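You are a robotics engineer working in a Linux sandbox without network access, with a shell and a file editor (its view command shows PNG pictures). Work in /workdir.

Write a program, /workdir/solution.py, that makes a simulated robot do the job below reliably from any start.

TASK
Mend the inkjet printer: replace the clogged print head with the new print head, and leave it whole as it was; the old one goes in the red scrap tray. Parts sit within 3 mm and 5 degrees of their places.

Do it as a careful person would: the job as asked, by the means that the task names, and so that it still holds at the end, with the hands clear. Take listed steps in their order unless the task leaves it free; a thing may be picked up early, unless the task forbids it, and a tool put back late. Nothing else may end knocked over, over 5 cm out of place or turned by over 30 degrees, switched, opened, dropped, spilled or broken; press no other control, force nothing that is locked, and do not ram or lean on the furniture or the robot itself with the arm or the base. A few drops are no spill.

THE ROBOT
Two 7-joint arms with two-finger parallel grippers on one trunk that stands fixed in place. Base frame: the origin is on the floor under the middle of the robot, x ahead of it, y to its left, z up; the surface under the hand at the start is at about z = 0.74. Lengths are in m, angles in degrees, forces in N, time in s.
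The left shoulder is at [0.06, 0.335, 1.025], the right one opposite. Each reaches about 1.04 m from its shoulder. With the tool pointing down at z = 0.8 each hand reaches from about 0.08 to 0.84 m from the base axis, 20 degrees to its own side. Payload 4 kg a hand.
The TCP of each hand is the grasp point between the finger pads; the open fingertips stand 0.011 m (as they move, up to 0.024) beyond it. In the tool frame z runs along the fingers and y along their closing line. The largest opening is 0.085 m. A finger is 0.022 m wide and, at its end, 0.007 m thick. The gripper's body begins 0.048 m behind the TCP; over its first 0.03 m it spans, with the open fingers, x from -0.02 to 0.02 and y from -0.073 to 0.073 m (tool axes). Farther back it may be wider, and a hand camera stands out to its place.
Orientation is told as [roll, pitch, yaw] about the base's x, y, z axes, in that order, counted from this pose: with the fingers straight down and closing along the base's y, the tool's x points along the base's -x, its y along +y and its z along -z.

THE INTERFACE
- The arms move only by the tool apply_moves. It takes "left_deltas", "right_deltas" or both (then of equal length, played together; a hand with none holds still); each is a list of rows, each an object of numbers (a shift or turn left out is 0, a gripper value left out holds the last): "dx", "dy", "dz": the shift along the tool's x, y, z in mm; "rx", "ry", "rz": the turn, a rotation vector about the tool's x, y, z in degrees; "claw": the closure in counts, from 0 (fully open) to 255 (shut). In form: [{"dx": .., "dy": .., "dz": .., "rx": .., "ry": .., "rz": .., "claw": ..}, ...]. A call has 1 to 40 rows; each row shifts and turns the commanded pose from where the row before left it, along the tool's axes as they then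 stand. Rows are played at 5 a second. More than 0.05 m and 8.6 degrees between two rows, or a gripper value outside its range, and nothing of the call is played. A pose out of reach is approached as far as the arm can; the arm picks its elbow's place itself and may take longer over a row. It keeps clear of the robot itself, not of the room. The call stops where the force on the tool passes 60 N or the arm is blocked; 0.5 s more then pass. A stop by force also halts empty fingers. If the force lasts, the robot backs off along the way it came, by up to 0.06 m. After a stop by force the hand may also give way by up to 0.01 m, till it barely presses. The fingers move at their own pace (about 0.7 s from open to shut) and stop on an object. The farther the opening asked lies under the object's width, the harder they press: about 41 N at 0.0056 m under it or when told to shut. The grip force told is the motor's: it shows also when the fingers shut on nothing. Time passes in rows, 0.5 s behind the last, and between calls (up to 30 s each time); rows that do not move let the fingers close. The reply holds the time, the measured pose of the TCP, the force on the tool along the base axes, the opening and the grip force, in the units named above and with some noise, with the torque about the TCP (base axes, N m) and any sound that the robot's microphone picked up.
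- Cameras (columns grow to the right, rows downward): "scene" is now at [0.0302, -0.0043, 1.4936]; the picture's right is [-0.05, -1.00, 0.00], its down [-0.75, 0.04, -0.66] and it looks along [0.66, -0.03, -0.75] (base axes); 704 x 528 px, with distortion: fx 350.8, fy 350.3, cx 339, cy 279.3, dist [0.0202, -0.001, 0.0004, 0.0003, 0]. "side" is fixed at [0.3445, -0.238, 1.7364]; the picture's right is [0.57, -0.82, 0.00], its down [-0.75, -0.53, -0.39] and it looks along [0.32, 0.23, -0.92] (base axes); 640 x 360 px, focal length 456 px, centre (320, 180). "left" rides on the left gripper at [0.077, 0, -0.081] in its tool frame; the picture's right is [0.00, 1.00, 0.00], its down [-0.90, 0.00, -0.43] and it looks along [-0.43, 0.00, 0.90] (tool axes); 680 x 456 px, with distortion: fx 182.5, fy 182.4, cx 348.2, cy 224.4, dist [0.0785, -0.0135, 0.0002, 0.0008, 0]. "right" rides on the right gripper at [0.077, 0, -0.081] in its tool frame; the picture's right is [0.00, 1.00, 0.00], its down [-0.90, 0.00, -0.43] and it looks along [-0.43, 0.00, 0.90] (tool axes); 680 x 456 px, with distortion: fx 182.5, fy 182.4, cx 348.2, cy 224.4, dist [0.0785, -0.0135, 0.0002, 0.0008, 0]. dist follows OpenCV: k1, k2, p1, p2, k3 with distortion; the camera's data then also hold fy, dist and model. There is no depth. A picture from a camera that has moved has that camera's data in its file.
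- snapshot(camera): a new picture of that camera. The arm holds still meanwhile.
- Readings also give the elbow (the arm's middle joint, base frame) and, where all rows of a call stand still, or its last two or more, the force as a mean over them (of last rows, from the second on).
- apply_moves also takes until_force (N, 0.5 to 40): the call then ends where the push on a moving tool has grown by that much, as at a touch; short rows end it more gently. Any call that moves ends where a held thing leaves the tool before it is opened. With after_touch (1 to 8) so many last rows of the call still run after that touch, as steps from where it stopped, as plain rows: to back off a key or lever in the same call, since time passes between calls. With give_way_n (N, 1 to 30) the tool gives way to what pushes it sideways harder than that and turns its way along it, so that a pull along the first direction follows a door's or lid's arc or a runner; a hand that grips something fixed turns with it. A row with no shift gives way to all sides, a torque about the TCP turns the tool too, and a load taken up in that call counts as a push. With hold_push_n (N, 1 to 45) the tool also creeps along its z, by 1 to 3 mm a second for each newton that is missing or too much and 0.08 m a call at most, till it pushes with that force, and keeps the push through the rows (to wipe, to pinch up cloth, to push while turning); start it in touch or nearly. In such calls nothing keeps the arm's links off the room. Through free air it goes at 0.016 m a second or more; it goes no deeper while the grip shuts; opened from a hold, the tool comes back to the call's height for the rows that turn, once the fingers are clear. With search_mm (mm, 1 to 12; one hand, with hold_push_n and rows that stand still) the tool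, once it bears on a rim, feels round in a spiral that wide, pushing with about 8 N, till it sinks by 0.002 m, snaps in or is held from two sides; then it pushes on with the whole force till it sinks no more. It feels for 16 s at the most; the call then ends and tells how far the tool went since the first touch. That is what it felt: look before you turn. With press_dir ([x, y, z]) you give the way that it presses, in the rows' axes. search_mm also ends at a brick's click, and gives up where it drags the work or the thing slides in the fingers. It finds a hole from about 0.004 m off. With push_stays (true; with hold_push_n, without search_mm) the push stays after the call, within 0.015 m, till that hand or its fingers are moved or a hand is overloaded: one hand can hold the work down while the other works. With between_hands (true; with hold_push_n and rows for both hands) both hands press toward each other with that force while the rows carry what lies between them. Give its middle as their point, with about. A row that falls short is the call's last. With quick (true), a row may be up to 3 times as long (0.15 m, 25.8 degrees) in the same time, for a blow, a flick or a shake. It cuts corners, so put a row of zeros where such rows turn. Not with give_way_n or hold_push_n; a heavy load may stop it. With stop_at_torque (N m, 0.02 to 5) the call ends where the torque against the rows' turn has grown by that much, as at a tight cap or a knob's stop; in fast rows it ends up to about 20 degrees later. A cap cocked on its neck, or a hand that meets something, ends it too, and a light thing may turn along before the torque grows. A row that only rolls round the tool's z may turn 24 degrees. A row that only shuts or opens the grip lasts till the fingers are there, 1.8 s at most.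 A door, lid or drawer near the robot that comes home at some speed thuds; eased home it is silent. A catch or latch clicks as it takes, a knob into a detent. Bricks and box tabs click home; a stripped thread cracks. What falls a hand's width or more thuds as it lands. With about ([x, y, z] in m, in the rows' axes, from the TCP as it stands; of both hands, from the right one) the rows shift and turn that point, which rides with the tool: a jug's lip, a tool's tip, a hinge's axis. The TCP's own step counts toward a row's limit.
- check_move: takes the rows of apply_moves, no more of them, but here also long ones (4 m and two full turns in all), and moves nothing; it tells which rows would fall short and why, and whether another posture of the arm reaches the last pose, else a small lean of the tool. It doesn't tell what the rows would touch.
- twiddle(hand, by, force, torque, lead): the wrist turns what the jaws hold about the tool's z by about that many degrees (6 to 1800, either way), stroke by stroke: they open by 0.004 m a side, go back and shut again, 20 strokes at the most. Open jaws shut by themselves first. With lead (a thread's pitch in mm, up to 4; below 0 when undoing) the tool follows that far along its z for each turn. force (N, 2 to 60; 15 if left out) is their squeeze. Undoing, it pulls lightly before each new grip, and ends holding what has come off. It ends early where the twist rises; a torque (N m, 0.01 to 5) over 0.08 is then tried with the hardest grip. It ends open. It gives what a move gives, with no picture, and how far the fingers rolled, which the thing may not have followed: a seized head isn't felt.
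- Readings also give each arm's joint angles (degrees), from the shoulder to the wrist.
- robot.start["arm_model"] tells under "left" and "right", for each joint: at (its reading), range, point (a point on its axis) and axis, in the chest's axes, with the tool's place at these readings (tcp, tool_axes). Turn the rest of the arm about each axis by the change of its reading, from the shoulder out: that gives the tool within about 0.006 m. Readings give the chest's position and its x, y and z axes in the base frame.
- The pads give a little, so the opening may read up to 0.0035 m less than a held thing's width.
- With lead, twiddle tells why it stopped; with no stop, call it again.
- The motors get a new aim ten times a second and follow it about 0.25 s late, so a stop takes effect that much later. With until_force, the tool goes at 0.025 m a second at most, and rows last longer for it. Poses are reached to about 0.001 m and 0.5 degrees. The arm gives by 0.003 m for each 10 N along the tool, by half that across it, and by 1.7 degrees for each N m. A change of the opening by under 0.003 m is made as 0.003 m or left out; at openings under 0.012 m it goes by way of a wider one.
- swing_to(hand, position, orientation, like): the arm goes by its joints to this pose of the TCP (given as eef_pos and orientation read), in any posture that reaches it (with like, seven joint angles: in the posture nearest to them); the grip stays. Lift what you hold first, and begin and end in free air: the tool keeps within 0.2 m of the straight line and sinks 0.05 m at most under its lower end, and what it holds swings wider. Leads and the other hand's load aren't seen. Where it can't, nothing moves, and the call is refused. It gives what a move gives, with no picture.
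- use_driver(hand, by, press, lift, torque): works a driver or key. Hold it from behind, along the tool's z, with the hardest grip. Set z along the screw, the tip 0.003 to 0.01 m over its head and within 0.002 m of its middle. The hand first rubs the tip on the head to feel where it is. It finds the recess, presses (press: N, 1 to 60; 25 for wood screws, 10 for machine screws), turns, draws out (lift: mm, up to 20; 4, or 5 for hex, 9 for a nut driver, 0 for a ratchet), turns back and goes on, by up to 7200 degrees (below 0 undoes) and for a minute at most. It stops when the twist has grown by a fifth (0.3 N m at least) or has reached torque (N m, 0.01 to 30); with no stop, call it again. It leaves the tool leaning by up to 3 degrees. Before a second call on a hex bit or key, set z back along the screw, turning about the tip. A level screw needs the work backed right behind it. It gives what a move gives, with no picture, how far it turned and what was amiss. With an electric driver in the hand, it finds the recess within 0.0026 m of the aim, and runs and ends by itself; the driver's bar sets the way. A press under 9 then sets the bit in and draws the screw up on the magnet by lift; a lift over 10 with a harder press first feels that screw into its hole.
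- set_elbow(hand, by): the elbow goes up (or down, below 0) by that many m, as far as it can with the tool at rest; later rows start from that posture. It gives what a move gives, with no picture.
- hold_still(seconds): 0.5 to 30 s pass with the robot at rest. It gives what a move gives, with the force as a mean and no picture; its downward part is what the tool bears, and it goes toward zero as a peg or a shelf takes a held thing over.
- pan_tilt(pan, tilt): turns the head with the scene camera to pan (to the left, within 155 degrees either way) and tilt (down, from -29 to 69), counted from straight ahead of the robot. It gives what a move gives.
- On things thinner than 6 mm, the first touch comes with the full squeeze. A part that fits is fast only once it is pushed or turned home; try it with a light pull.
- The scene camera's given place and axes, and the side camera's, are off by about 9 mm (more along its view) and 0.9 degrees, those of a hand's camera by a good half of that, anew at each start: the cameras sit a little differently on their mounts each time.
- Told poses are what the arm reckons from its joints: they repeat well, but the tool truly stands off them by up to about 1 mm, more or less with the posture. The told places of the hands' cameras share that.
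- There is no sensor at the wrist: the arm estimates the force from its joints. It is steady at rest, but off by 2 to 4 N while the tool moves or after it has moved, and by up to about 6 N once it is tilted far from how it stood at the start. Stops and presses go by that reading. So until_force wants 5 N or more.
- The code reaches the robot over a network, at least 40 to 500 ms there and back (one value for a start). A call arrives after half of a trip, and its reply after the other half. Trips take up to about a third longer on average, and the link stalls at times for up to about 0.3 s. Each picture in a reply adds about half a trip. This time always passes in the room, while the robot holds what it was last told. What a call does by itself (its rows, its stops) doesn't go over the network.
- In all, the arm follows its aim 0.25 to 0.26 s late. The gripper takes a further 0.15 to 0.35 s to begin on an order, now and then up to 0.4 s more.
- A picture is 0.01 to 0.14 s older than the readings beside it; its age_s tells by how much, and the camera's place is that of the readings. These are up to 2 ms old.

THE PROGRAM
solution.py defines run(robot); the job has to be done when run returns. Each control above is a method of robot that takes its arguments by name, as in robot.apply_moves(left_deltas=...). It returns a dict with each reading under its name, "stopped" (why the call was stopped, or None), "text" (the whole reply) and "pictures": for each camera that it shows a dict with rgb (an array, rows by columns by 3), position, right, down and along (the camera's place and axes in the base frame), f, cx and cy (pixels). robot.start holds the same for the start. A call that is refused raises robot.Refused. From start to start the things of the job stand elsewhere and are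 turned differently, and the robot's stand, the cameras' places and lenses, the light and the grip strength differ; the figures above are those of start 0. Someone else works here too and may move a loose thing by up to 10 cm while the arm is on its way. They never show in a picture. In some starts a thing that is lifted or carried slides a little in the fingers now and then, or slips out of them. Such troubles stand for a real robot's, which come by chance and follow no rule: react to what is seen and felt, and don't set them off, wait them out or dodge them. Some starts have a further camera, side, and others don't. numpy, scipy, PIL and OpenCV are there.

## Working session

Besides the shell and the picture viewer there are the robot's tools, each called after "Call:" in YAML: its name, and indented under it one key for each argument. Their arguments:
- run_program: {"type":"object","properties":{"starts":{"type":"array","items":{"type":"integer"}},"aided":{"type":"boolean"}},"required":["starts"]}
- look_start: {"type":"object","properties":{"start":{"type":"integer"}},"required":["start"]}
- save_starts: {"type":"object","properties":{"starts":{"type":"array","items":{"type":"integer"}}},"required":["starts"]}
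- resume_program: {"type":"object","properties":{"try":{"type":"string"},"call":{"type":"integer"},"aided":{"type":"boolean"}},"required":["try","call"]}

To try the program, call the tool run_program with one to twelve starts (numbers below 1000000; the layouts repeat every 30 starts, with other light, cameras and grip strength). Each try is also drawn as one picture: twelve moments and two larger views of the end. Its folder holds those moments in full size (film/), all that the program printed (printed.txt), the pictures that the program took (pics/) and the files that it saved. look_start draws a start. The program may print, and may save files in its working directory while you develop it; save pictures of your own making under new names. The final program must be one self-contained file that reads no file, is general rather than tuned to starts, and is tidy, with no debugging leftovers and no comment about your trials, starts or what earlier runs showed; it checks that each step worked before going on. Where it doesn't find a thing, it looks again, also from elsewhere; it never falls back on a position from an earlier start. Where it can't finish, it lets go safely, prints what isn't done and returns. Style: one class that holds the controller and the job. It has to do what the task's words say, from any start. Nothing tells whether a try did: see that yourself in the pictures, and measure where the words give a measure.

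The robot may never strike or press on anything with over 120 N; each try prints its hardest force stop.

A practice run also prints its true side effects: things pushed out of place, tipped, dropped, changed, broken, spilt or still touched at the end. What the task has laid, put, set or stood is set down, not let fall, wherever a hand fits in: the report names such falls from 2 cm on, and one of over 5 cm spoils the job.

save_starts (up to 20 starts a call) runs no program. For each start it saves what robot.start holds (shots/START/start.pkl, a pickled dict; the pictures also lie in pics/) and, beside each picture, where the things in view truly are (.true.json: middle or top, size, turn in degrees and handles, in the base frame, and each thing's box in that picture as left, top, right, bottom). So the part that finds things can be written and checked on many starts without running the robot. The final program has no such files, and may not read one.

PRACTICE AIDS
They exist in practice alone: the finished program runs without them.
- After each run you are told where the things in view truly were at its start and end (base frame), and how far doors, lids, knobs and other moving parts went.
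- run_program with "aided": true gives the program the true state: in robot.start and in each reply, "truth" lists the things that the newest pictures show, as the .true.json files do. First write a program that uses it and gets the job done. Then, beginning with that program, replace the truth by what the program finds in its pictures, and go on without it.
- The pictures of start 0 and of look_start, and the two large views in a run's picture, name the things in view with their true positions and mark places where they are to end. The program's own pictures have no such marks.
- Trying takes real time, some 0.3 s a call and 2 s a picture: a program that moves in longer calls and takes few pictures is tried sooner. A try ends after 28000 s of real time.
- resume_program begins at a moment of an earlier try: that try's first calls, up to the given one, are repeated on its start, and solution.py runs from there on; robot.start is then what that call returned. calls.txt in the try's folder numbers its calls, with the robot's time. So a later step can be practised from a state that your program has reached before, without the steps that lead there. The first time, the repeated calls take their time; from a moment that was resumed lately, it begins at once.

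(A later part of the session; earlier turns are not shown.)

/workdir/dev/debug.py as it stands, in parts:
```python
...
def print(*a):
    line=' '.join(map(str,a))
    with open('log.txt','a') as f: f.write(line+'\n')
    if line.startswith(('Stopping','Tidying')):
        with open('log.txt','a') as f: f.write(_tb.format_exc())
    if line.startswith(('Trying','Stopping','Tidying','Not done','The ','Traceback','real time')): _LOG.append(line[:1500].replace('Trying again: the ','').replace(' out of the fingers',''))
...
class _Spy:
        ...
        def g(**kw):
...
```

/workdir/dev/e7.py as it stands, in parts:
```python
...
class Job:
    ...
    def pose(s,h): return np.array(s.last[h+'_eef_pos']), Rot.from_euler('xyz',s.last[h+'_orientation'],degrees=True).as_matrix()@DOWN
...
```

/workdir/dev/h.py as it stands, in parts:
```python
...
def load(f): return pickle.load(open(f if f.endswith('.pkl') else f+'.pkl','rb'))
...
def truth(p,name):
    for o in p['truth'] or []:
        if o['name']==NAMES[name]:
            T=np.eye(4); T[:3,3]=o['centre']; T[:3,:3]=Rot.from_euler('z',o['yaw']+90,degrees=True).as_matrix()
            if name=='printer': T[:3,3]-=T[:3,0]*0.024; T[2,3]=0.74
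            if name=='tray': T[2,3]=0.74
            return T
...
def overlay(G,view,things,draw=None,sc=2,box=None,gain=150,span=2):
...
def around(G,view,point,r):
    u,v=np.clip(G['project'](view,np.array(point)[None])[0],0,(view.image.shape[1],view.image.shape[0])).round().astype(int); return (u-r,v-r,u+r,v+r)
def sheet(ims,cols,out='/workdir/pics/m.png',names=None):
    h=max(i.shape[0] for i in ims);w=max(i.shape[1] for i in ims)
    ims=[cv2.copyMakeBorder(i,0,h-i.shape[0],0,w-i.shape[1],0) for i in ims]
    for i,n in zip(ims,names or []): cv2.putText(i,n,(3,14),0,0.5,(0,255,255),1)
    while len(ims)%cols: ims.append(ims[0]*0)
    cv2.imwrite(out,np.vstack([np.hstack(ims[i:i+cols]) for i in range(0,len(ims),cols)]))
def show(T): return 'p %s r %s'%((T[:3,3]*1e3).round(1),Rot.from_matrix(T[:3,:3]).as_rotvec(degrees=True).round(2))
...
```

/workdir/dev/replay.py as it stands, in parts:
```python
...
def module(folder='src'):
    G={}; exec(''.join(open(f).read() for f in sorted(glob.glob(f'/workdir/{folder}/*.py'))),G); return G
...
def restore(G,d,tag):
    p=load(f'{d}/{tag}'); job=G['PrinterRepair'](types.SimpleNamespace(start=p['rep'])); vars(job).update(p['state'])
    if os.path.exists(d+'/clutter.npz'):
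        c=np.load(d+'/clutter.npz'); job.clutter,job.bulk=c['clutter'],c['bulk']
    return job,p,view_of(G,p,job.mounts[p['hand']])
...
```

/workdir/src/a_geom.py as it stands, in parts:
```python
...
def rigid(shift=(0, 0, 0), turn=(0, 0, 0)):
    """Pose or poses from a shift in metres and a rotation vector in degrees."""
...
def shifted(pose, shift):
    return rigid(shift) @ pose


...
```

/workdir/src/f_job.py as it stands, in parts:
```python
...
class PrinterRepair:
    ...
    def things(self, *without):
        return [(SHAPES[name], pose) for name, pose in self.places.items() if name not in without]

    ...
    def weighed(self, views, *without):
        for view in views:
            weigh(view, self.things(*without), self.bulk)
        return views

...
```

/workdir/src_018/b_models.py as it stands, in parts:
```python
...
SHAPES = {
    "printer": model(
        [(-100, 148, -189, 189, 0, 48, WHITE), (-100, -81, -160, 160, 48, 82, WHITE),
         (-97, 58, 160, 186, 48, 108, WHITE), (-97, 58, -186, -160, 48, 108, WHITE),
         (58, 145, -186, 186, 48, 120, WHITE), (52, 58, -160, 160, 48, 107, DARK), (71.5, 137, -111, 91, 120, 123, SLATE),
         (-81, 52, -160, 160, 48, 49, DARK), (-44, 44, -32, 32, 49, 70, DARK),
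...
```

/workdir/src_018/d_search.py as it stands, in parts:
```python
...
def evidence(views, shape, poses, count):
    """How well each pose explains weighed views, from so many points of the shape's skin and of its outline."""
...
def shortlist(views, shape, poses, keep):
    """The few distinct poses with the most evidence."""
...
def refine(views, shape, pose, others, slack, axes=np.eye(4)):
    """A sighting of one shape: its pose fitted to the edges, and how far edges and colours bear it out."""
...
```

```bash
cd /workdir; for s in 3 23 24; do echo == $s; grep -v '^      #' runs/018_start$s/log.txt | grep -n -m3 -B12 -A12 'another way' | cut -c1-190 | head -70; done
```

```text
== 3
283-    twin merit 2.80 amiss 0.032 vs 3.04 0.088 SURE p[403.6, -311.7, 755.1] yaw 89.3 tilt 90.4
284-    sighting e 0.78 c 0.61 o 0.82 m 3.03 SURE p[402.8, -311.5, 755.0] yaw 178.8 tilt 89.9
285-    twin merit 2.87 amiss 0.033 vs 3.03 0.063 SURE p[403.5, -311.7, 755.2] yaw 88.8 tilt 90.0
286-  found colour cartridge: p[403.5, -311.7, 755.2] yaw 88.8 tilt 90.0 ERR [0.5, -0.7, 0.2] dyaw -89.2 (true tilt 90) 79 s
287-PICK colour cartridge printer left seating False w 53 gape 0.02 p[390.6, -311.4, 777.1] yaw -1.2 tilt 30.0 1.0 s
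288-    look 083_left
289-  confirm colour cartridge
290-    sighting e 0.38 c 0.33 o 0.21 m 1.12 unsure p[401.9, -310.1, 753.7] yaw 88.4 tilt 90.0
291-    twin merit 2.61 amiss 0.000 vs 1.12 0.073 SURE p[402.2, -310.4, 755.0] yaw 178.8 tilt 90.0
292-    look 084_right
293-    look 085_right
294-    look 086_right
295:Trying again: the colour cartridge lies another way round.
296-PICK colour cartridge printer right seating False w 52 gape 0.02 p[402.7, -311.2, 777.6] yaw 178.6 tilt 0.2 1.8 s
297-    look 087_right
298-  confirm colour cartridge
299-    sighting e 0.70 c 0.49 o 0.56 m 2.31 SURE p[402.7, -311.6, 754.9] yaw 178.8 tilt 89.9
300-    twin merit 2.68 amiss 0.001 vs 2.31 0.027 SURE p[402.9, -311.1, 755.1] yaw -1.2 tilt 90.1
301-    look 088_right
302-    look 089_right
303-    look 090_right
304-    twin merit 2.73 amiss 0.031 vs 2.82 0.079 SURE p[403.6, -311.7, 755.1] yaw 88.5 tilt 89.9
305:Trying again: the colour cartridge lies another way round.
306-PICK colour cartridge printer left seating False w 53 gape 0.02 p[390.7, -311.4, 777.1] yaw -1.5 tilt 29.9 1.4 s
307-    look 091_left
308-  confirm colour cartridge
309-    sighting e 0.42 c 0.35 o 0.20 m 1.18 unsure p[405.3, -310.4, 754.3] yaw 88.7 tilt 89.9
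310-    twin merit 2.61 amiss 0.000 vs 1.18 0.076 SURE p[402.3, -310.6, 755.1] yaw 178.9 tilt 90.0
311-    look 092_right
312-    look 093_right
313-    look 094_right
314:Trying again: the colour cartridge lies another way round.
315-PICK colour cartridge printer right seating False w 52 gape 0.02 p[402.7, -311.1, 777.8] yaw 178.4 tilt 0.1 0.9 s
316-    look 095_right
317-  confirm colour cartridge
318-    sighting e 0.74 c 0.50 o 0.58 m 2.40 SURE p[402.7, -311.5, 754.8] yaw 179.0 tilt 89.9
319-    twin merit 2.77 amiss 0.001 vs 2.40 0.026 SURE p[402.9, -311.6, 754.9] yaw -1.3 tilt 89.9
320-    look 096_right
321-    look 097_right
322-    look 098_right
323-    twin merit 2.82 amiss 0.055 vs 2.92 0.089 SURE p[402.9, -311.5, 755.0] yaw 89.3 tilt 89.8
324-Trying again: the colour cartridge lies another way round.
325-PICK colour cartridge printer left seating False w 53 gape 0.02 p[390.0, -311.4, 777.0] yaw -0.6 tilt 29.8 1.2 s
326-    look 099_left
== 23
94-  confirm black cartridge
95-    sighting e 0.64 c 0.77 o 0.78 m 2.98 SURE p[379.0, -226.8, 749.8] yaw 119.8 tilt 90.0
96-  confirmed black cartridge: p[379.0, -226.8, 749.8] yaw 119.8 tilt 90.0 ERR [1.0, -0.8, -0.2] dyaw 90.8 (true tilt 90)
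97-PICK black cartridge table left seating False w 53 gape 0.02 p[369.4, -232.3, 768.5] yaw 29.8 tilt 30.0 2.5 s
98-    look 036_left
99-  confirm black cartridge
100-    sighting e 0.53 c 0.64 o 0.69 m 2.55 SURE p[382.7, -222.7, 749.0] yaw 120.2 tilt 89.9
101-    twin merit 3.43 amiss 0.001 vs 2.55 0.042 SURE p[379.3, -225.0, 750.3] yaw 29.7 tilt 90.1
102-    look 037_right
103-    look 038_right
104-    look 039_right
105-    twin merit 3.29 amiss 0.007 vs 3.19 0.048 SURE p[378.0, -225.5, 751.0] yaw -150.3 tilt 90.0
106:Trying again: the black cartridge lies another way round.
107-PICK black cartridge table right seating False w 53 gape 0.02 p[378.1, -225.7, 768.6] yaw 119.5 tilt 0.1 2.4 s
108-    look 040_right
109-  confirm black cartridge
110-    sighting e 0.69 c 0.64 o 0.95 m 3.23 SURE p[378.2, -226.2, 749.8] yaw -150.5 tilt 90.0
111-    twin merit 3.37 amiss 0.028 vs 3.23 0.060 SURE p[378.4, -226.5, 749.4] yaw 29.3 tilt 90.1
112-    look 041_right
113-    look 042_right
114-    look 043_right
115-    twin merit 3.34 amiss 0.023 vs 3.33 0.087 SURE p[378.5, -226.6, 749.4] yaw -61.1 tilt 90.1
116:Trying again: the black cartridge lies another way round.
117-PICK black cartridge table left seating False w 53 gape 0.02 p[368.7, -231.9, 768.0] yaw 28.8 tilt 30.2 2.9 s
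118-    look 044_left
119-  confirm black cartridge
120-    sighting e 0.43 c 0.64 o 0.76 m 2.59 unsure p[380.9, -224.0, 748.6] yaw -60.3 tilt 90.2
121-    twin merit 3.55 amiss 0.000 vs 2.59 0.042 SURE p[379.7, -225.0, 750.0] yaw 29.5 tilt 90.2
122-    look 045_right
123-    look 046_right
124-    look 047_right
125-    twin merit 3.33 amiss 0.003 vs 3.23 0.044 SURE p[378.0, -225.6, 750.6] yaw -150.3 tilt 89.9
126:Trying again: the black cartridge lies another way round.
127-PICK black cartridge table right seating False w 53 gape 0.02 p[378.0, -225.8, 768.3] yaw 119.4 tilt 0.3 2.0 s
128-    look 048_right
129-  confirm black cartridge
130-    sighting e 0.69 c 0.64 o 0.95 m 3.23 SURE p[377.9, -226.0, 749.8] yaw -150.5 tilt 89.9
131-    twin merit 3.36 amiss 0.028 vs 3.23 0.059 SURE p[378.1, -226.4, 749.5] yaw 28.9 tilt 90.1
132-    look 049_right
133-    look 050_right
134-    look 051_right
135-    twin merit 3.29 amiss 0.028 vs 3.28 0.082 SURE p[378.4, -226.4, 749.4] yaw -61.2 tilt 90.3
136-Trying again: the black cartridge lies another way round.
137-PICK black cartridge table left seating False w 53 gape 0.02 p[368.6, -231.7, 768.0] yaw 28.7 tilt 30.3 2.1 s
138-    look 052_left
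== 24
69-    sighting e 0.64 c 0.91 o 0.81 m 3.16 SURE p[541.9, -276.1, 803.2] yaw 150.0 tilt 89.3
70-    sighting e 0.65 c 0.91 o 0.81 m 3.18 SURE p[541.9, -276.2, 803.3] yaw 149.8 tilt 89.9
71-  found colour cartridge: p[541.9, -276.2, 803.3] yaw 149.8 tilt 89.9 ERR [0.9, -0.2, 0.3] dyaw 62.8 (true tilt 90) 41 s
72-PICK colour cartridge table right seating False w 53 gape 0.02 p[542.0, -276.0, 826.0] yaw -120.2 tilt 0.1 0.9 s
73-    look 028_right
74-  confirm colour cartridge
75-    sighting e 0.40 c 0.42 o 0.70 m 2.22 unsure p[541.6, -276.4, 803.2] yaw 149.5 tilt 89.9
76-    twin merit 2.69 amiss 0.020 vs 2.22 0.112 SURE p[542.3, -275.1, 803.1] yaw 149.9 tilt 90.2
77-    look 029_right
78-    look 030_right
79-    look 031_right
80-    twin merit 2.84 amiss 0.047 vs 2.72 0.069 SURE p[541.8, -276.0, 803.2] yaw -30.1 tilt 89.6
81:Trying again: the colour cartridge lies another way round.
82-PICK colour cartridge table right seating False w 53 gape 0.02 p[541.9, -275.9, 825.9] yaw -120.2 tilt 0.4 1.5 s
83-    look 032_right
84-  confirm colour cartridge
85-    sighting e 0.50 c 0.56 o 0.78 m 2.61 unsure p[542.0, -275.9, 803.3] yaw -29.9 tilt 89.5
86-  confirmed colour cartridge: p[541.8, -276.0, 803.2] yaw -30.1 tilt 89.6 ERR [0.8, 0.0, 0.2] dyaw -117.1 (true tilt 90)
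87-    look 033_right
88-  grip known colour cartridge: p[541.8, -276.0, 803.2] yaw -30.1 tilt 89.6 ERR [0.8, 0.0, 0.2] dyaw -21.1 (true tilt 90)
89-  grip seen  colour cartridge: p[542.1, -275.7, 802.0] yaw -30.1 tilt 89.9 ERR [1.1, 0.3, -1.0] dyaw -21.1 (true tilt 90) | vs ref 1.3 mm 0.3 deg
90-PUT colour cartridge table
91-    look 034_right
92-  grip known colour cartridge: p[370.0, -321.7, 799.4] yaw 0.1 tilt 90.0 ERR [1.0, 0.3, 0.4] dyaw -162.9 (true tilt 90)
93-  grip seen  colour cartridge: p[369.9, -322.4, 796.7] yaw 0.2 tilt 90.1 ERR [0.9, -0.4, -2.3] dyaw -162.8 (true tilt 90) | vs ref 1.8 mm 0.2 deg
--
95-  confirm colour cartridge
96-    sighting e 0.84 c 0.78 o 0.96 m 3.54 SURE p[369.7, -322.7, 754.9] yaw 0.2 tilt 90.0
97-  confirmed colour cartridge: p[369.7, -322.7, 754.9] yaw 0.2 tilt 90.0 ERR [0.7, 0.3, -0.1] dyaw 0.2 (true tilt 90)
98-PICK colour cartridge table left seating False w 53 gape 0.02 p[369.7, -302.7, 774.6] yaw 90.2 tilt 45.0 4.1 s
99-    look 036_left
100-  confirm colour cartridge
101-    sighting e 0.76 c 0.56 o 0.55 m 2.42 SURE p[369.3, -324.9, 754.6] yaw 0.2 tilt 90.0
102-    twin merit 2.25 amiss 0.006 vs 2.42 0.037 SURE p[369.4, -324.0, 754.7] yaw 179.9 tilt 90.0
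103-    look 037_right
104-    look 038_right
105-    look 039_right
106-    twin merit 2.70 amiss 0.043 vs 2.48 0.120 SURE p[369.5, -323.1, 755.3] yaw 90.6 tilt 90.1
107:Trying again: the colour cartridge lies another way round.
108-PICK colour cartridge table right seating False w 52 gape 0.02 p[369.3, -323.1, 778.1] yaw -89.5 tilt 0.1 1.1 s
109-    look 040_right
110-  confirm colour cartridge
111-    sighting e 0.58 c 0.75 o 0.78 m 2.88 SURE p[369.4, -323.1, 755.5] yaw 90.5 tilt 90.0
112-    twin merit 3.56 amiss 0.021 vs 2.88 0.024 SURE p[369.6, -322.8, 755.2] yaw 0.2 tilt 90.1
113-    look 041_right
114-    look 042_right
115-    look 043_right
116:Trying again: the colour cartridge lies another way round.
117-PICK colour cartridge table left seating False w 53 gape 0.02 p[369.6, -302.8, 774.7] yaw 90.2 tilt 45.0 3.8 s
118-    look 044_left
119-  confirm colour cartridge
120-    sighting e 0.72 c 0.53 o 0.48 m 2.22 SURE p[369.2, -324.7, 754.6] yaw 0.1 tilt 90.0
121-    twin merit 2.20 amiss 0.010 vs 2.22 0.036 SURE p[369.2, -324.2, 754.6] yaw 179.7 tilt 90.0
122-    look 045_right
123-    look 046_right
124-    look 047_right
125-    twin merit 2.69 amiss 0.045 vs 2.49 0.126 SURE p[369.5, -323.2, 755.4] yaw 90.4 tilt 90.0
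126-Trying again: the colour cartridge lies another way round.
127-PICK colour cartridge table right seating False w 52 gape 0.02 p[369.3, -323.2, 778.2] yaw -89.6 tilt 0.0 2.3 s
128-    look 048_right
```

```bash
cd /workdir; grep -v '^      #' runs/018_start22/log.txt | grep -A70 TESTDROP | cut -c1-170 | head -90; cat dev/pv.py dev/t17.py dev/t20.py dev/h.py
```

```text
Trying again: the black cartridge TESTDROP.
HUNT ('black cartridge', array([ 0.46403847, -0.18868016,  0.88804844]))
    look 019_right
    look 020_right
    look 021_right
    sighting e 0.69 c 0.94 o 0.10 m 1.83 unsure p[493.1, -184.3, 845.2] yaw 138.0 tilt 162.6
    sighting e 0.75 c 0.92 o 0.12 m 1.91 unsure p[516.5, -251.1, 798.5] yaw 0.2 tilt 90.0
    look 022_right
    look 023_right
    look 024_right
    sighting e 0.62 c 0.89 o 0.08 m 1.66 unsure p[574.8, -150.8, 847.0] yaw 50.6 tilt 85.2
    sighting e 0.68 c 0.94 o 0.11 m 1.84 unsure p[579.6, -253.2, 798.9] yaw 89.9 tilt 90.0
    look 025_scene
    sighting e 0.36 c 0.83 o 0.36 m 1.92 unsure p[885.1, 10.8, 750.1] yaw -89.4 tilt 90.0
    look 026_left
    look 027_left
    look 028_left
    sighting e 0.25 c 0.76 o 0.36 m 1.72 unsure p[859.9, 6.4, 766.4] yaw -86.7 tilt 38.1
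    twin merit 1.51 amiss 0.112 vs 1.72 0.268 unsure p[859.4, 7.0, 768.5] yaw 122.6 tilt 81.1
    sighting e 0.36 c 0.77 o 0.30 m 1.73 unsure p[883.0, 8.5, 750.3] yaw -89.7 tilt 90.1
    twin merit 1.32 amiss 0.143 vs 1.73 0.226 unsure p[882.7, 8.5, 750.2] yaw 90.4 tilt 89.9
    look 029_right
    look 030_right
    look 031_right
    sighting e 0.54 c 0.91 o 0.14 m 1.73 unsure p[501.4, -162.7, 836.4] yaw 93.1 tilt 143.7
    sighting e 0.68 c 0.92 o 0.14 m 1.87 unsure p[581.6, -127.1, 799.0] yaw -89.9 tilt 89.9
    twin merit 1.63 amiss 0.128 vs 1.87 0.199 unsure p[580.7, -127.4, 814.3] yaw 0.4 tilt 90.0
    look 032_right
    look 033_right
    look 034_right
    sighting e 0.60 c 0.87 o 0.05 m 1.58 unsure p[589.6, -135.5, 837.2] yaw 45.2 tilt 157.4
    twin merit 1.47 amiss 0.127 vs 1.58 0.173 unsure p[589.4, -134.8, 833.7] yaw 139.9 tilt 157.3
    sighting e 0.75 c 0.94 o 0.11 m 1.90 unsure p[515.9, -123.7, 799.0] yaw -0.2 tilt 90.0
    look 035_right
    look 036_right
    look 037_right
    sighting e 0.68 c 0.90 o 0.09 m 1.76 unsure p[594.4, -250.3, 818.4] yaw 92.3 tilt 98.6
    sighting e 0.69 c 0.94 o 0.10 m 1.83 unsure p[516.6, -275.1, 799.6] yaw 90.2 tilt 90.0
    look 038_right
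    look 039_right
    look 040_right
    sighting e 0.68 c 0.90 o 0.06 m 1.70 unsure p[593.1, -259.3, 821.6] yaw 51.6 tilt 166.9
    sighting e 0.63 c 0.94 o 0.14 m 1.84 unsure p[514.9, -276.4, 814.0] yaw -178.8 tilt 90.0
    twin merit 1.84 amiss 0.054 vs 1.84 0.068 unsure p[515.3, -276.0, 797.8] yaw 90.7 tilt 90.0
    look 041_right
    look 042_right
    look 043_right
    sighting e 0.70 c 0.87 o 0.06 m 1.69 unsure p[474.4, -177.7, 846.0] yaw -11.1 tilt 145.4
    twin merit 1.68 amiss 0.074 vs 1.69 0.086 unsure p[474.6, -176.9, 845.4] yaw 129.6 tilt 109.5
    sighting e 0.19 c 0.80 o -0.05 m 0.90 unsure p[475.8, -201.9, 848.0] yaw 148.9 tilt 90.0
    look 044_right
    look 045_right
    look 046_right
    sighting e 0.67 c 0.95 o 0.12 m 1.86 unsure p[497.7, -197.9, 842.4] yaw 99.6 tilt 150.3
    sighting e 0.79 c 0.89 o 0.11 m 1.89 unsure p[513.9, -302.6, 799.2] yaw -90.1 tilt 90.0
    look 047_right
    look 048_right
    look 049_right
    sighting e 0.74 c 0.90 o 0.06 m 1.76 unsure p[476.2, -293.2, 849.4] yaw -90.5 tilt 159.7
    sighting e 0.33 c 0.69 o -0.00 m 1.01 unsure p[477.1, -203.3, 848.1] yaw 106.6 tilt 90.0
    look 050_right
    look 051_right
    look 052_right
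    sighting e 0.63 c 0.91 o 0.07 m 1.68 unsure p[498.0, -235.4, 840.9] yaw 72.8 tilt 159.2
    twin merit 1.59 amiss 0.198 vs 1.68 0.223 unsure p[497.9, -235.5, 839.9] yaw -60.7 tilt 84.9
    sighting e 0.67 c 0.94 o 0.08 m 1.76 unsure p[503.9, -253.4, 798.8] yaw 178.9 tilt 90.0
    twin merit 1.66 amiss 0.060 vs 1.76 0.100 unsure p[503.3, -253.3, 814.6] yaw -93.0 tilt 90.1
    look 053_right
    look 054_right
    look 055_right
    sighting e 0.26 c 0.73 o 0.26 m 1.51 unsure p[858.3, -4.9, 771.1] yaw -71.0 tilt 48.5
"""pv.py cols scale run/tag ... : sheet of the recorded pictures"""
from h import *
cols,sc=int(sys.argv[1]),float(sys.argv[2]); ims=[];names=[]
for a in sys.argv[3:]:
    for f in sorted(glob.glob(f'/workdir/runs/{a}*.pkl')):
        ims.append(cv2.resize(load(f)['rgb'][...,::-1].copy(),None,fx=sc,fy=sc,interpolation=cv2.INTER_CUBIC if sc>1 else cv2.INTER_AREA)); names.append(f[14:-4])
sheet(ims,cols,names=names)
from h import *
G={}; exec(src('a','b','c','d','e','f'),G); globals().update({k:v for k,v in G.items() if k[0]!='_'})
none=np.zeros(MAP_SHAPE,bool); ims=[];names=[]
PN='TABLE DARK GREY WHITE BLUE CYAN MAGENTA YELLOW RED STAIN ORANGE SLATE NOTE'.split()
for a in sys.argv[1:]:
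    f,n=a.split(':'); n=[k for k in SHAPES if k.startswith(n)][0]
    p=load('/workdir/runs/'+f); st=p['state']; v=view_of(G,p,st['mounts'][p['hand']])
    oth=[(SHAPES[m],T) for m,T in st['places'].items() if m!=n]; sh=SHAPES[n]
    weigh(v,oth,none); r=refine([v],sh,st['places'][n],oth,FLAT); pose=r.pose
    print(f,'e %.2f c %.2f o %.2f m %.2f'%(r.edges,r.colours,r.odds,r.merit))
    points=place(pose,sh.skin[:700]); eye=v.pose[:3,3]; px,d=project(v,points),np.linalg.norm(points-eye,axis=1)
    seen=unblocked(v,px,d)&(cast([(sh,pose)]+oth,eye,unit(points-eye))[0]>d-MM)&((sh.normals[:700]@pose[:3,:3].T*unit(eye-points)).sum(1)>.2)
    for k in np.unique(sh.skin_paints[:700][seen]):
        m=seen&(sh.skin_paints[:700]==k); c=look_up(v.image,px[m]); print('   ',PN[k],m.sum(),np.median(c,0).round(2),COLOURS[k],np.minimum((likelihoods(c)[:,k]+4)/3,1).mean().round(2))
    ims.append(overlay(G,v,[(sh,r.pose)]+oth,[(sh,r.pose)],4,around(G,v,pose[:3,3],60)))
sheet(ims,3)
from replay import *
G=module(); g=types.SimpleNamespace(**G)
out={}
for d,tag,n in list(confirms('01[45]*'))[int(sys.argv[1])::int(sys.argv[2])]:
    job,p,v=restore(G,d,tag)
    if n in('printer','tray') or n in job.seated() or not job.lies_flat(n): continue
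    sh=g.SHAPES[n]; oth=job.things(n)+job.load(); g.weigh(v,oth,job.bulk); r=g.refine([v],sh,job.places[n],oth,g.FLAT)
    tw=r.pose@g.QUARTER_TURNS; tw=tw[(abs(tw[:,None,2,:3]-sh.rests[None,:,2,:3]).max(2)<.25).any(1)]; tw[:,2,3]+=g.underside(sh,r.pose)-g.underside(sh,tw)
    W=[g.refine([v],sh,P,oth,g.FLAT) for P in g.shortlist([v],sh,tw,7)]; W=[w for w in W if g.gap(w.pose,r.pose)[1]>30]
    m=[r.merit-k*r.amiss-max(w.merit-k*w.amiss for w in W) for k in (0,15,30)]
    out.setdefault(n,[]).append(m+[r.amiss])
    if min(m)<.3: print(d[-12:],tag,n,'e %.2f c %.2f o %.2f amiss %.3f'%(r.edges,r.colours,r.odds,r.amiss),np.round(m,2),'tilt %.0f'%g.tilt_of(r.pose))
for n,o in out.items(): print(n,len(o),np.percentile(o,[0,10,50,90],axis=0).T.round(3).tolist())
import sys,glob,pickle,json,os,time
import numpy as np, cv2
def src(*names):
    return ''.join(open(f).read() for f in sorted(glob.glob('/workdir/src/*.py')) if not names or os.path.basename(f)[0] in names)
NAMES={'colour cartridge':'colour ink cartridge','black cartridge':'black ink cartridge','old head':'clogged print head','new head':'new print head','tray':'red scrap tray','printer':'inkjet printer'}
def load(f): return pickle.load(open(f if f.endswith('.pkl') else f+'.pkl','rb'))
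from scipy.spatial.transform import Rotation as Rot
def tcp(rep,h):
    T=np.eye(4); T[:3,3]=rep[h+'_eef_pos']; T[:3,:3]=Rot.from_euler('xyz',rep[h+'_orientation'],degrees=True).as_matrix()@np.diag([-1.,1,-1]); return T
def truth(p,name):
    for o in p['truth'] or []:
        if o['name']==NAMES[name]:
            T=np.eye(4); T[:3,3]=o['centre']; T[:3,:3]=Rot.from_euler('z',o['yaw']+90,degrees=True).as_matrix()
            if name=='printer': T[:3,3]-=T[:3,0]*0.024; T[2,3]=0.74
            if name=='tray': T[2,3]=0.74
            return T
def view_of(G,p,corr=np.eye(4)):
    bl=[(G['gripper_shape'](p['rep'][h+'_gripper_width']),tcp(p['rep'],h)) for h in ('left','right')]
    return G['make_view'](p,corr,bl)
def overlay(G,view,things,draw=None,sc=2,box=None,gain=150,span=2):
    im=np.clip(view.image[...,::-1]*gain,0,255).astype(np.uint8)
    if box is None: box=(0,0,im.shape[1],im.shape[0])
    x0,y0,x1,y1=box; im=cv2.copyMakeBorder(im,300,300,300,300,0)[y0+300:y1+300,x0+300:x1+300]
    im=cv2.resize(im,None,fx=sc,fy=sc,interpolation=cv2.INTER_CUBIC)
    for t in (things if draw is None else draw):
        m=G['match_edges'](view,*t,things,span); px=(G['project'](view,m.points)-(x0,y0)+.5)*sc-.5
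        for q,s,o in zip(px,m.strength,m.offsets):
            if 0<=q[0]<im.shape[1]-1 and 0<=q[1]<im.shape[0]-1: cv2.circle(im,(int(q[0]*16),int(q[1]*16)),12,(0,255,0) if s>.4 and abs(o)<.8 else (0,0,255),-1,cv2.LINE_AA,4)
    return im
def around(G,view,point,r):
    u,v=np.clip(G['project'](view,np.array(point)[None])[0],0,(view.image.shape[1],view.image.shape[0])).round().astype(int); return (u-r,v-r,u+r,v+r)
def sheet(ims,cols,out='/workdir/pics/m.png',names=None):
    h=max(i.shape[0] for i in ims);w=max(i.shape[1] for i in ims)
    ims=[cv2.copyMakeBorder(i,0,h-i.shape[0],0,w-i.shape[1],0) for i in ims]
    for i,n in zip(ims,names or []): cv2.putText(i,n,(3,14),0,0.5,(0,255,255),1)
    while len(ims)%cols: ims.append(ims[0]*0)
    cv2.imwrite(out,np.vstack([np.hstack(ims[i:i+cols]) for i in range(0,len(ims),cols)]))
def show(T): return 'p %s r %s'%((T[:3,3]*1e3).round(1),Rot.from_matrix(T[:3,:3]).as_rotvec(degrees=True).round(2))
np.set_printoptions(suppress=True,linewidth=200)
def ortho(G,view,pose,axis,level,lo,hi,res=3,gain=150,gridmm=10):
    ax=[k for k in range(3) if k!=axis]
    a=np.arange(lo[0],hi[0],1/res); b=np.arange(lo[1],hi[1],1/res)
    P=np.zeros((len(a),len(b),3)); P[...,ax[0]]=a[:,None]; P[...,ax[1]]=b[None]; P[...,axis]=level
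    px=G['project'](view,G['place'](pose,P.reshape(-1,3)*1e-3)).reshape(len(a),len(b),2).astype(np.float32)
    im=np.clip(cv2.remap(view.image,px,None,cv2.INTER_CUBIC)[...,::-1]*gain,0,255).astype(np.uint8)
    for x in range(int(np.ceil(lo[0]/gridmm))*gridmm,int(hi[0]),gridmm):
        r=int((x-lo[0])*res); im[r,::5]=(0,255,0); cv2.putText(im,str(x),(0,r),0,0.33,(0,0,255),1)
    for y in range(int(np.ceil(lo[1]/gridmm))*gridmm,int(hi[1]),gridmm):
        c=int((y-lo[1])*res); im[::5,c]=(0,255,0); cv2.putText(im,str(y),(c,im.shape[0]-3),0,0.33,(0,0,255),1)
    return im
def dataset(G,pat='*',hand='right'):
    """yields (file, picture, view, {name: pose}) with the true poses of upright things"""
    C=load('/workdir/dev/cal')
    for d,(P,mt) in C.items():
        known={}
        for f in sorted(glob.glob(f'/workdir/runs/{d}/*.pkl')):
            p=load(f)
            for n in NAMES:
                T=truth(p,n)
                if T is not None:
                    o=[o for o in p['truth'] if o['name']==NAMES[n]][0]
                    if o['tilt']<=2: known[n]=T
                    else: known.pop(n,None)
            import fnmatch
            if p['hand']==hand and fnmatch.fnmatch(os.path.basename(f)[3:-4],pat): yield d[4:]+'/'+os.path.basename(f)[:-4],p,view_of(G,p,mt if hand=='right' else np.eye(4)),dict(known)
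def shot(i,cam='scene'):
    s=pickle.load(open(f'/workdir/shots/{i}/start.pkl','rb'))
    return dict(s['pictures'][cam],hand=cam,rep=s,truth=json.load(open(f'/workdir/shots/{i}/pics/000_{cam}.true.json'))['things'])
```

```bash
cd /workdir/dev; cat > t27.py <<'EOF'
"""crops round a part: t27.py name radius scale run/tag..."""
from replay import *
G=module(); g=types.SimpleNamespace(**G); n=[k for k in g.SHAPES if k.startswith(sys.argv[1])][0]; ims=[];names=[]
for a in sys.argv[4:]:
    for f in sorted(glob.glob(f'/workdir/runs/{a}*.pkl')):
        job,p,v=restore(G,os.path.dirname(f),os.path.basename(f)); T=truth(p,n)
        c=T[:3,3] if T is not None else job.places[n][:3,3]
        ims.append(overlay(G,v,[],[],float(sys.argv[3]),around(G,v,c,int(sys.argv[2])))); names.append(f[18:-4])
sheet(ims,4,names=names)
EOF
python3 t27.py colour 50 4 '018_start3/08[3-9]' '018_start3/090' '018_start24/03[6-9]'
```

```text
(no output)
```

View /workdir/pics/m.png

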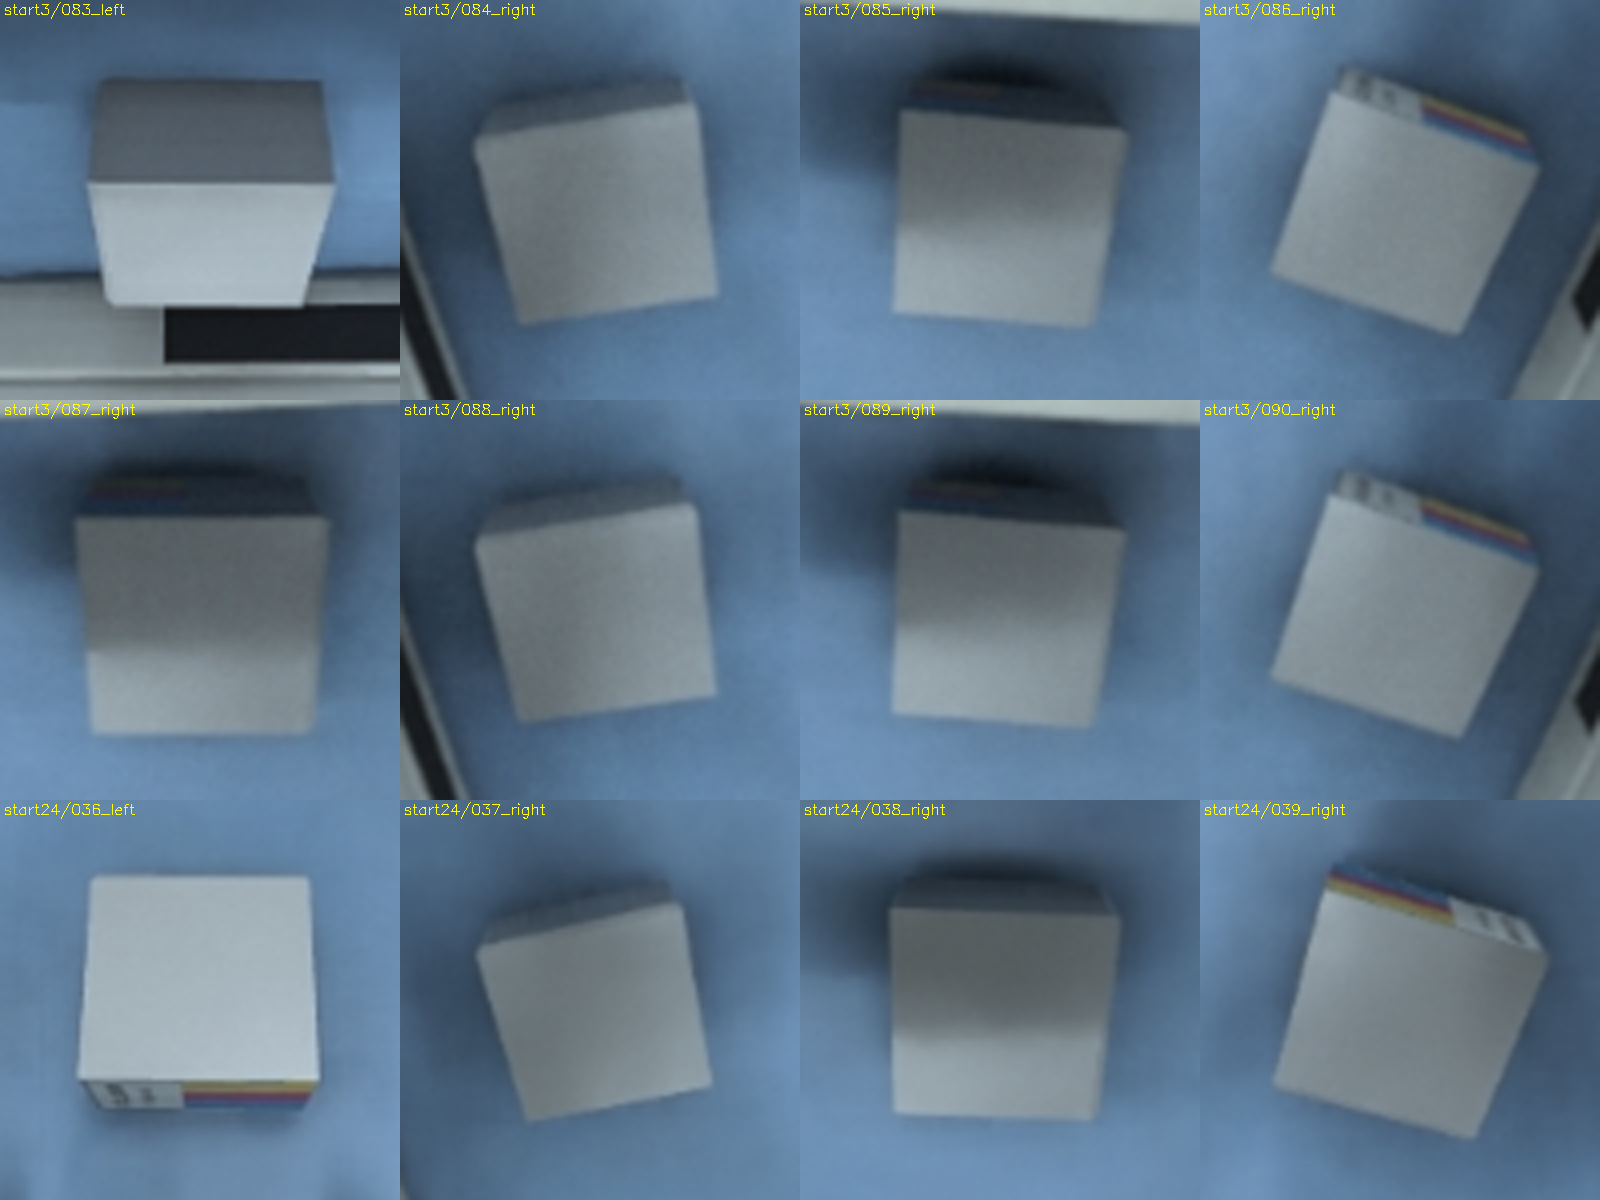

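```bash
cd /workdir/dev; python3 t27.py black 60 3.3 '018_start22/019' '018_start22/02[0-4]' '018_start22/029' '018_start22/03[01]' '018_start23/03[789]'; python3 - <<'EOF'
from h import *
for t in ('019_right','022_right','044_right'):
    p=load('/workdir/runs/018_start22/'+t); print([(o['name'],o['centre'],o['yaw'],o['tilt']) for o in p['truth'] if 'black' in o['name']],show(p['state']['places']['printer']))
EOF
```

```text
[('black ink cartridge', [0.502, -0.2, 0.839], 0.0, 90)] p [ 559.  -190.5  739.7] r [ 0.03 -0.04  0.33]
[('black ink cartridge', [0.502, -0.2, 0.839], 0.0, 90)] p [ 559.  -190.5  739.7] r [ 0.03 -0.04  0.33]
[('black ink cartridge', [0.502, -0.2, 0.839], 0.0, 90)] p [ 559.  -190.5  739.7] r [ 0.03 -0.04  0.33]
```

View /workdir/pics/m.png

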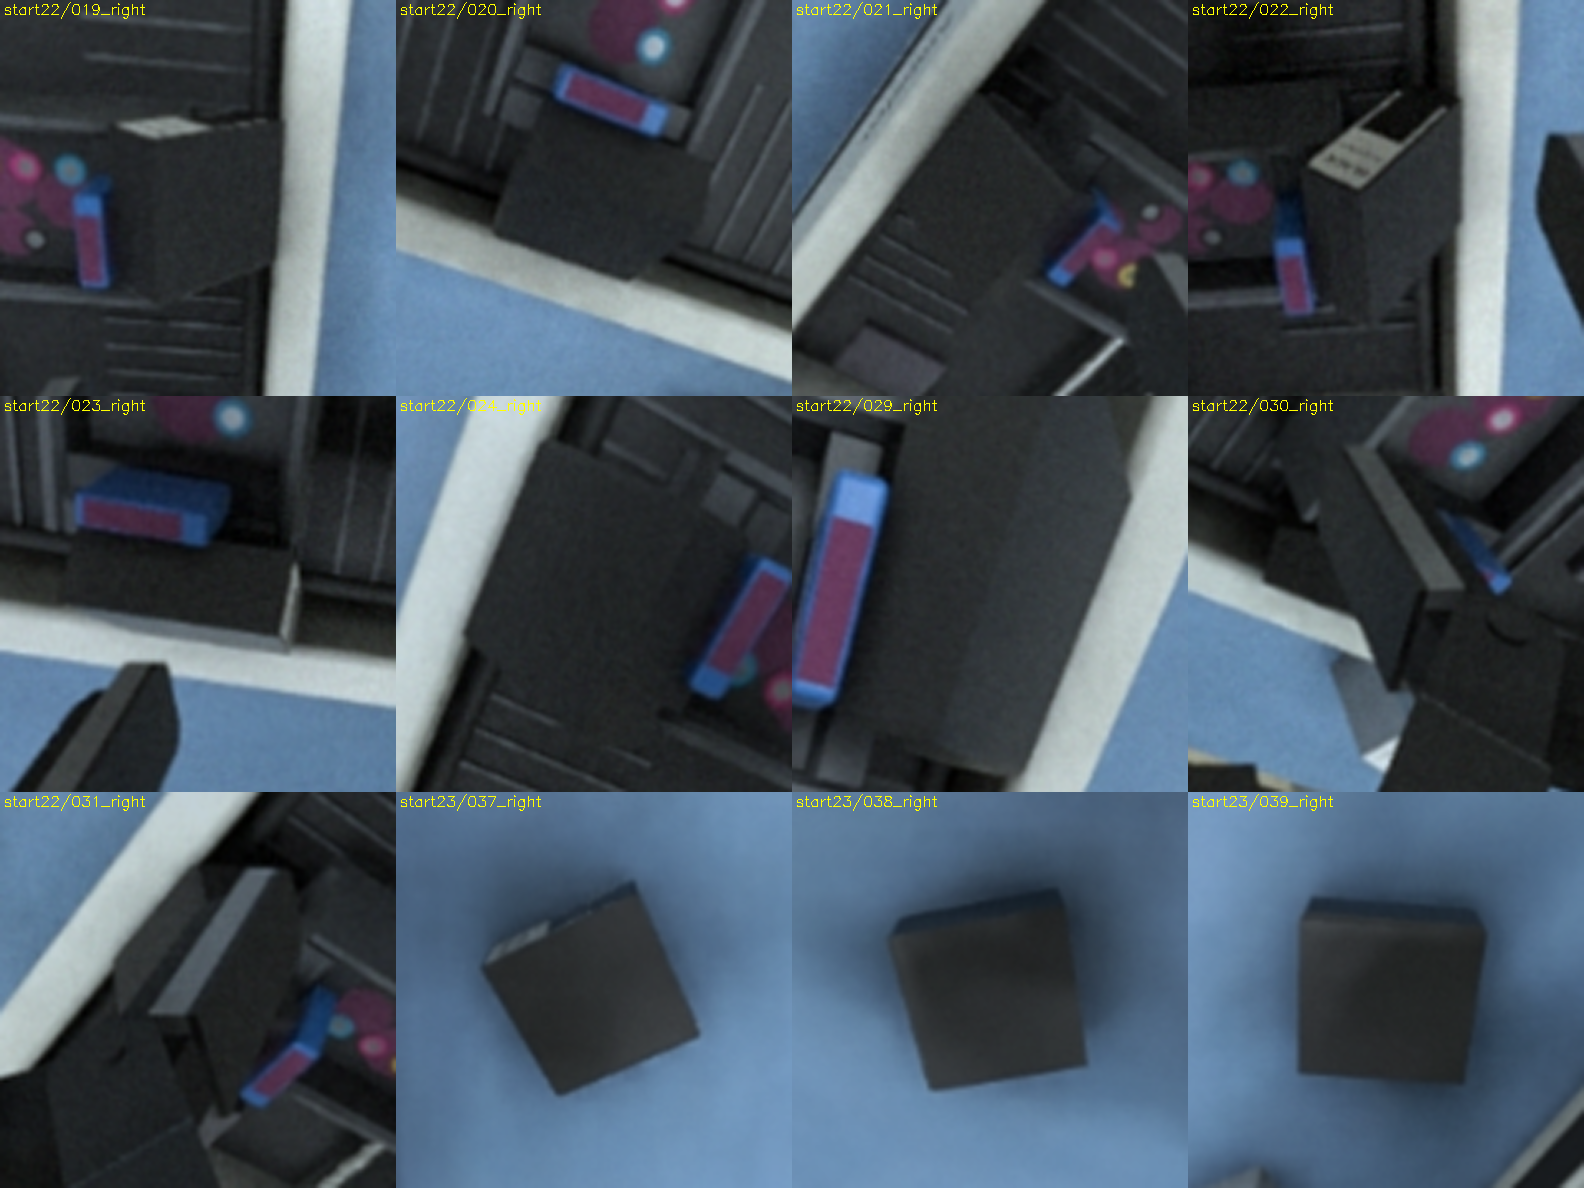

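```bash
cd /workdir/dev; cat > t28.py <<'EOF'
from replay import *
G=module(); g=types.SimpleNamespace(**G); n='black cartridge'; sh=g.SHAPES[n]; d='/workdir/runs/018_start22'
def views(k):
    V=[]
    for j in range(k,k+3):
        job,p,v=restore(G,d,os.path.basename(glob.glob(f'{d}/{j:03d}_*.pkl')[0])); V.append(v)
    job.places.pop(n,None); return job,job.weighed(V)
job,V=views(19); job,V2=views(22)
base=g.rigid((0,0,0),(90,0,0))  # top towards -y
C=[g.shifted(g.rigid((0,0,0),(0,a,0))@base,(0.502,-.2,.839)) for a in range(0,360,10)]
R=[g.refine(V+V2,sh,c,job.things(),(2,2,2,5,5,5)) for c in g.shortlist(V+V2,sh,np.array(C),3)]
for r in R: print(show(r.pose),'e %.2f c %.2f o %.2f m %.2f'%(r.edges,r.colours,r.odds,r.merit))
best=max(R,key=lambda r:r.merit); pickle.dump(best.pose,open('/tmp/true22.pkl','wb'))
for k in (19,22,29,32,35,38,41,44,47,50):
    job,V=views(k); r=g.refine(V,sh,best.pose,job.things(),g.TIPPED); print(k,show(r.pose),'e %.2f c %.2f o %.2f m %.2f'%(r.edges,r.colours,r.odds,r.merit),[round(g.evidence([v],sh,r.pose[None],600)[0],2) for v in V])
job,V=views(19); job,V2=views(22)
sheet([overlay(G,v,[(sh,best.pose)]+job.things(),[(sh,best.pose)],3.3,around(G,v,best.pose[:3,3],60),gain=230) for v in V+V2],3)
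EOF
python3 t28.py
```

```text
p [ 500.9 -199.5  837.8] r [ 83.47 -38.41  39.45] e 0.73 c 0.96 o 0.25 m 2.19
p [ 500.9 -199.6  838. ] r [ 45.25  97.71 -97.13] e 0.66 c 0.88 o 0.21 m 1.95
p [ 501.2 -199.4  838.3] r [ 77.07 -60.16  60.95] e 0.48 c 0.90 o 0.05 m 1.48
19 p [ 500.8 -199.1  838. ] r [ 83.39 -38.48  38.83] e 0.76 c 0.95 o 0.22 m 2.15 [np.float64(0.31), np.float64(0.26), np.float64(0.09)]
22 p [ 501.1 -200.1  838.6] r [ 83.81 -38.84  39.33] e 0.78 c 0.95 o 0.30 m 2.33 [np.float64(0.41), np.float64(0.37), np.float64(0.12)]
29 p [ 501.7 -198.1  838.4] r [ 83.6  -39.05  39.44] e 0.67 c 0.90 o 0.14 m 1.85 [np.float64(0.18), np.float64(0.2), np.float64(0.04)]
32 p [ 501.1 -198.9  838.4] r [ 83.   -38.7   39.41] e 0.76 c 0.90 o 0.17 m 2.01 [np.float64(0.3), np.float64(0.12), np.float64(0.09)]
35 p [ 501.2 -200.7  838.3] r [ 83.78 -39.1   39.45] e 0.76 c 0.94 o 0.25 m 2.21 [np.float64(0.42), np.float64(0.21), np.float64(0.14)]
38 p [ 501.1 -200.4  838.6] r [ 83.72 -38.92  39.2 ] e 0.77 c 0.96 o 0.32 m 2.36 [np.float64(0.42), np.float64(0.42), np.float64(0.12)]
41 p [ 499.9 -199.9  835.6] r [ 80.75 -40.08  41.16] e 0.79 c 0.92 o 0.05 m 1.80 [np.float64(0.0), np.float64(0.14), np.float64(0.0)]
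44 p [ 500.8 -198.9  838.4] r [ 83.57 -38.85  38.82] e 0.77 c 0.95 o 0.21 m 2.14 [np.float64(0.31), np.float64(0.23), np.float64(0.08)]
47 p [ 499.6 -200.1  840.3] r [ 82.3  -38.94  37.97] e 0.86 c 0.74 o 0.10 m 1.80 [np.float64(-0.0), np.float64(0.0), np.float64(0.29)]
50 p [ 500.6 -200.3  838.5] r [ 83.87 -38.92  39.73] e 0.78 c 0.95 o 0.30 m 2.34 [np.float64(0.3), np.float64(0.45), np.float64(0.15)]
```

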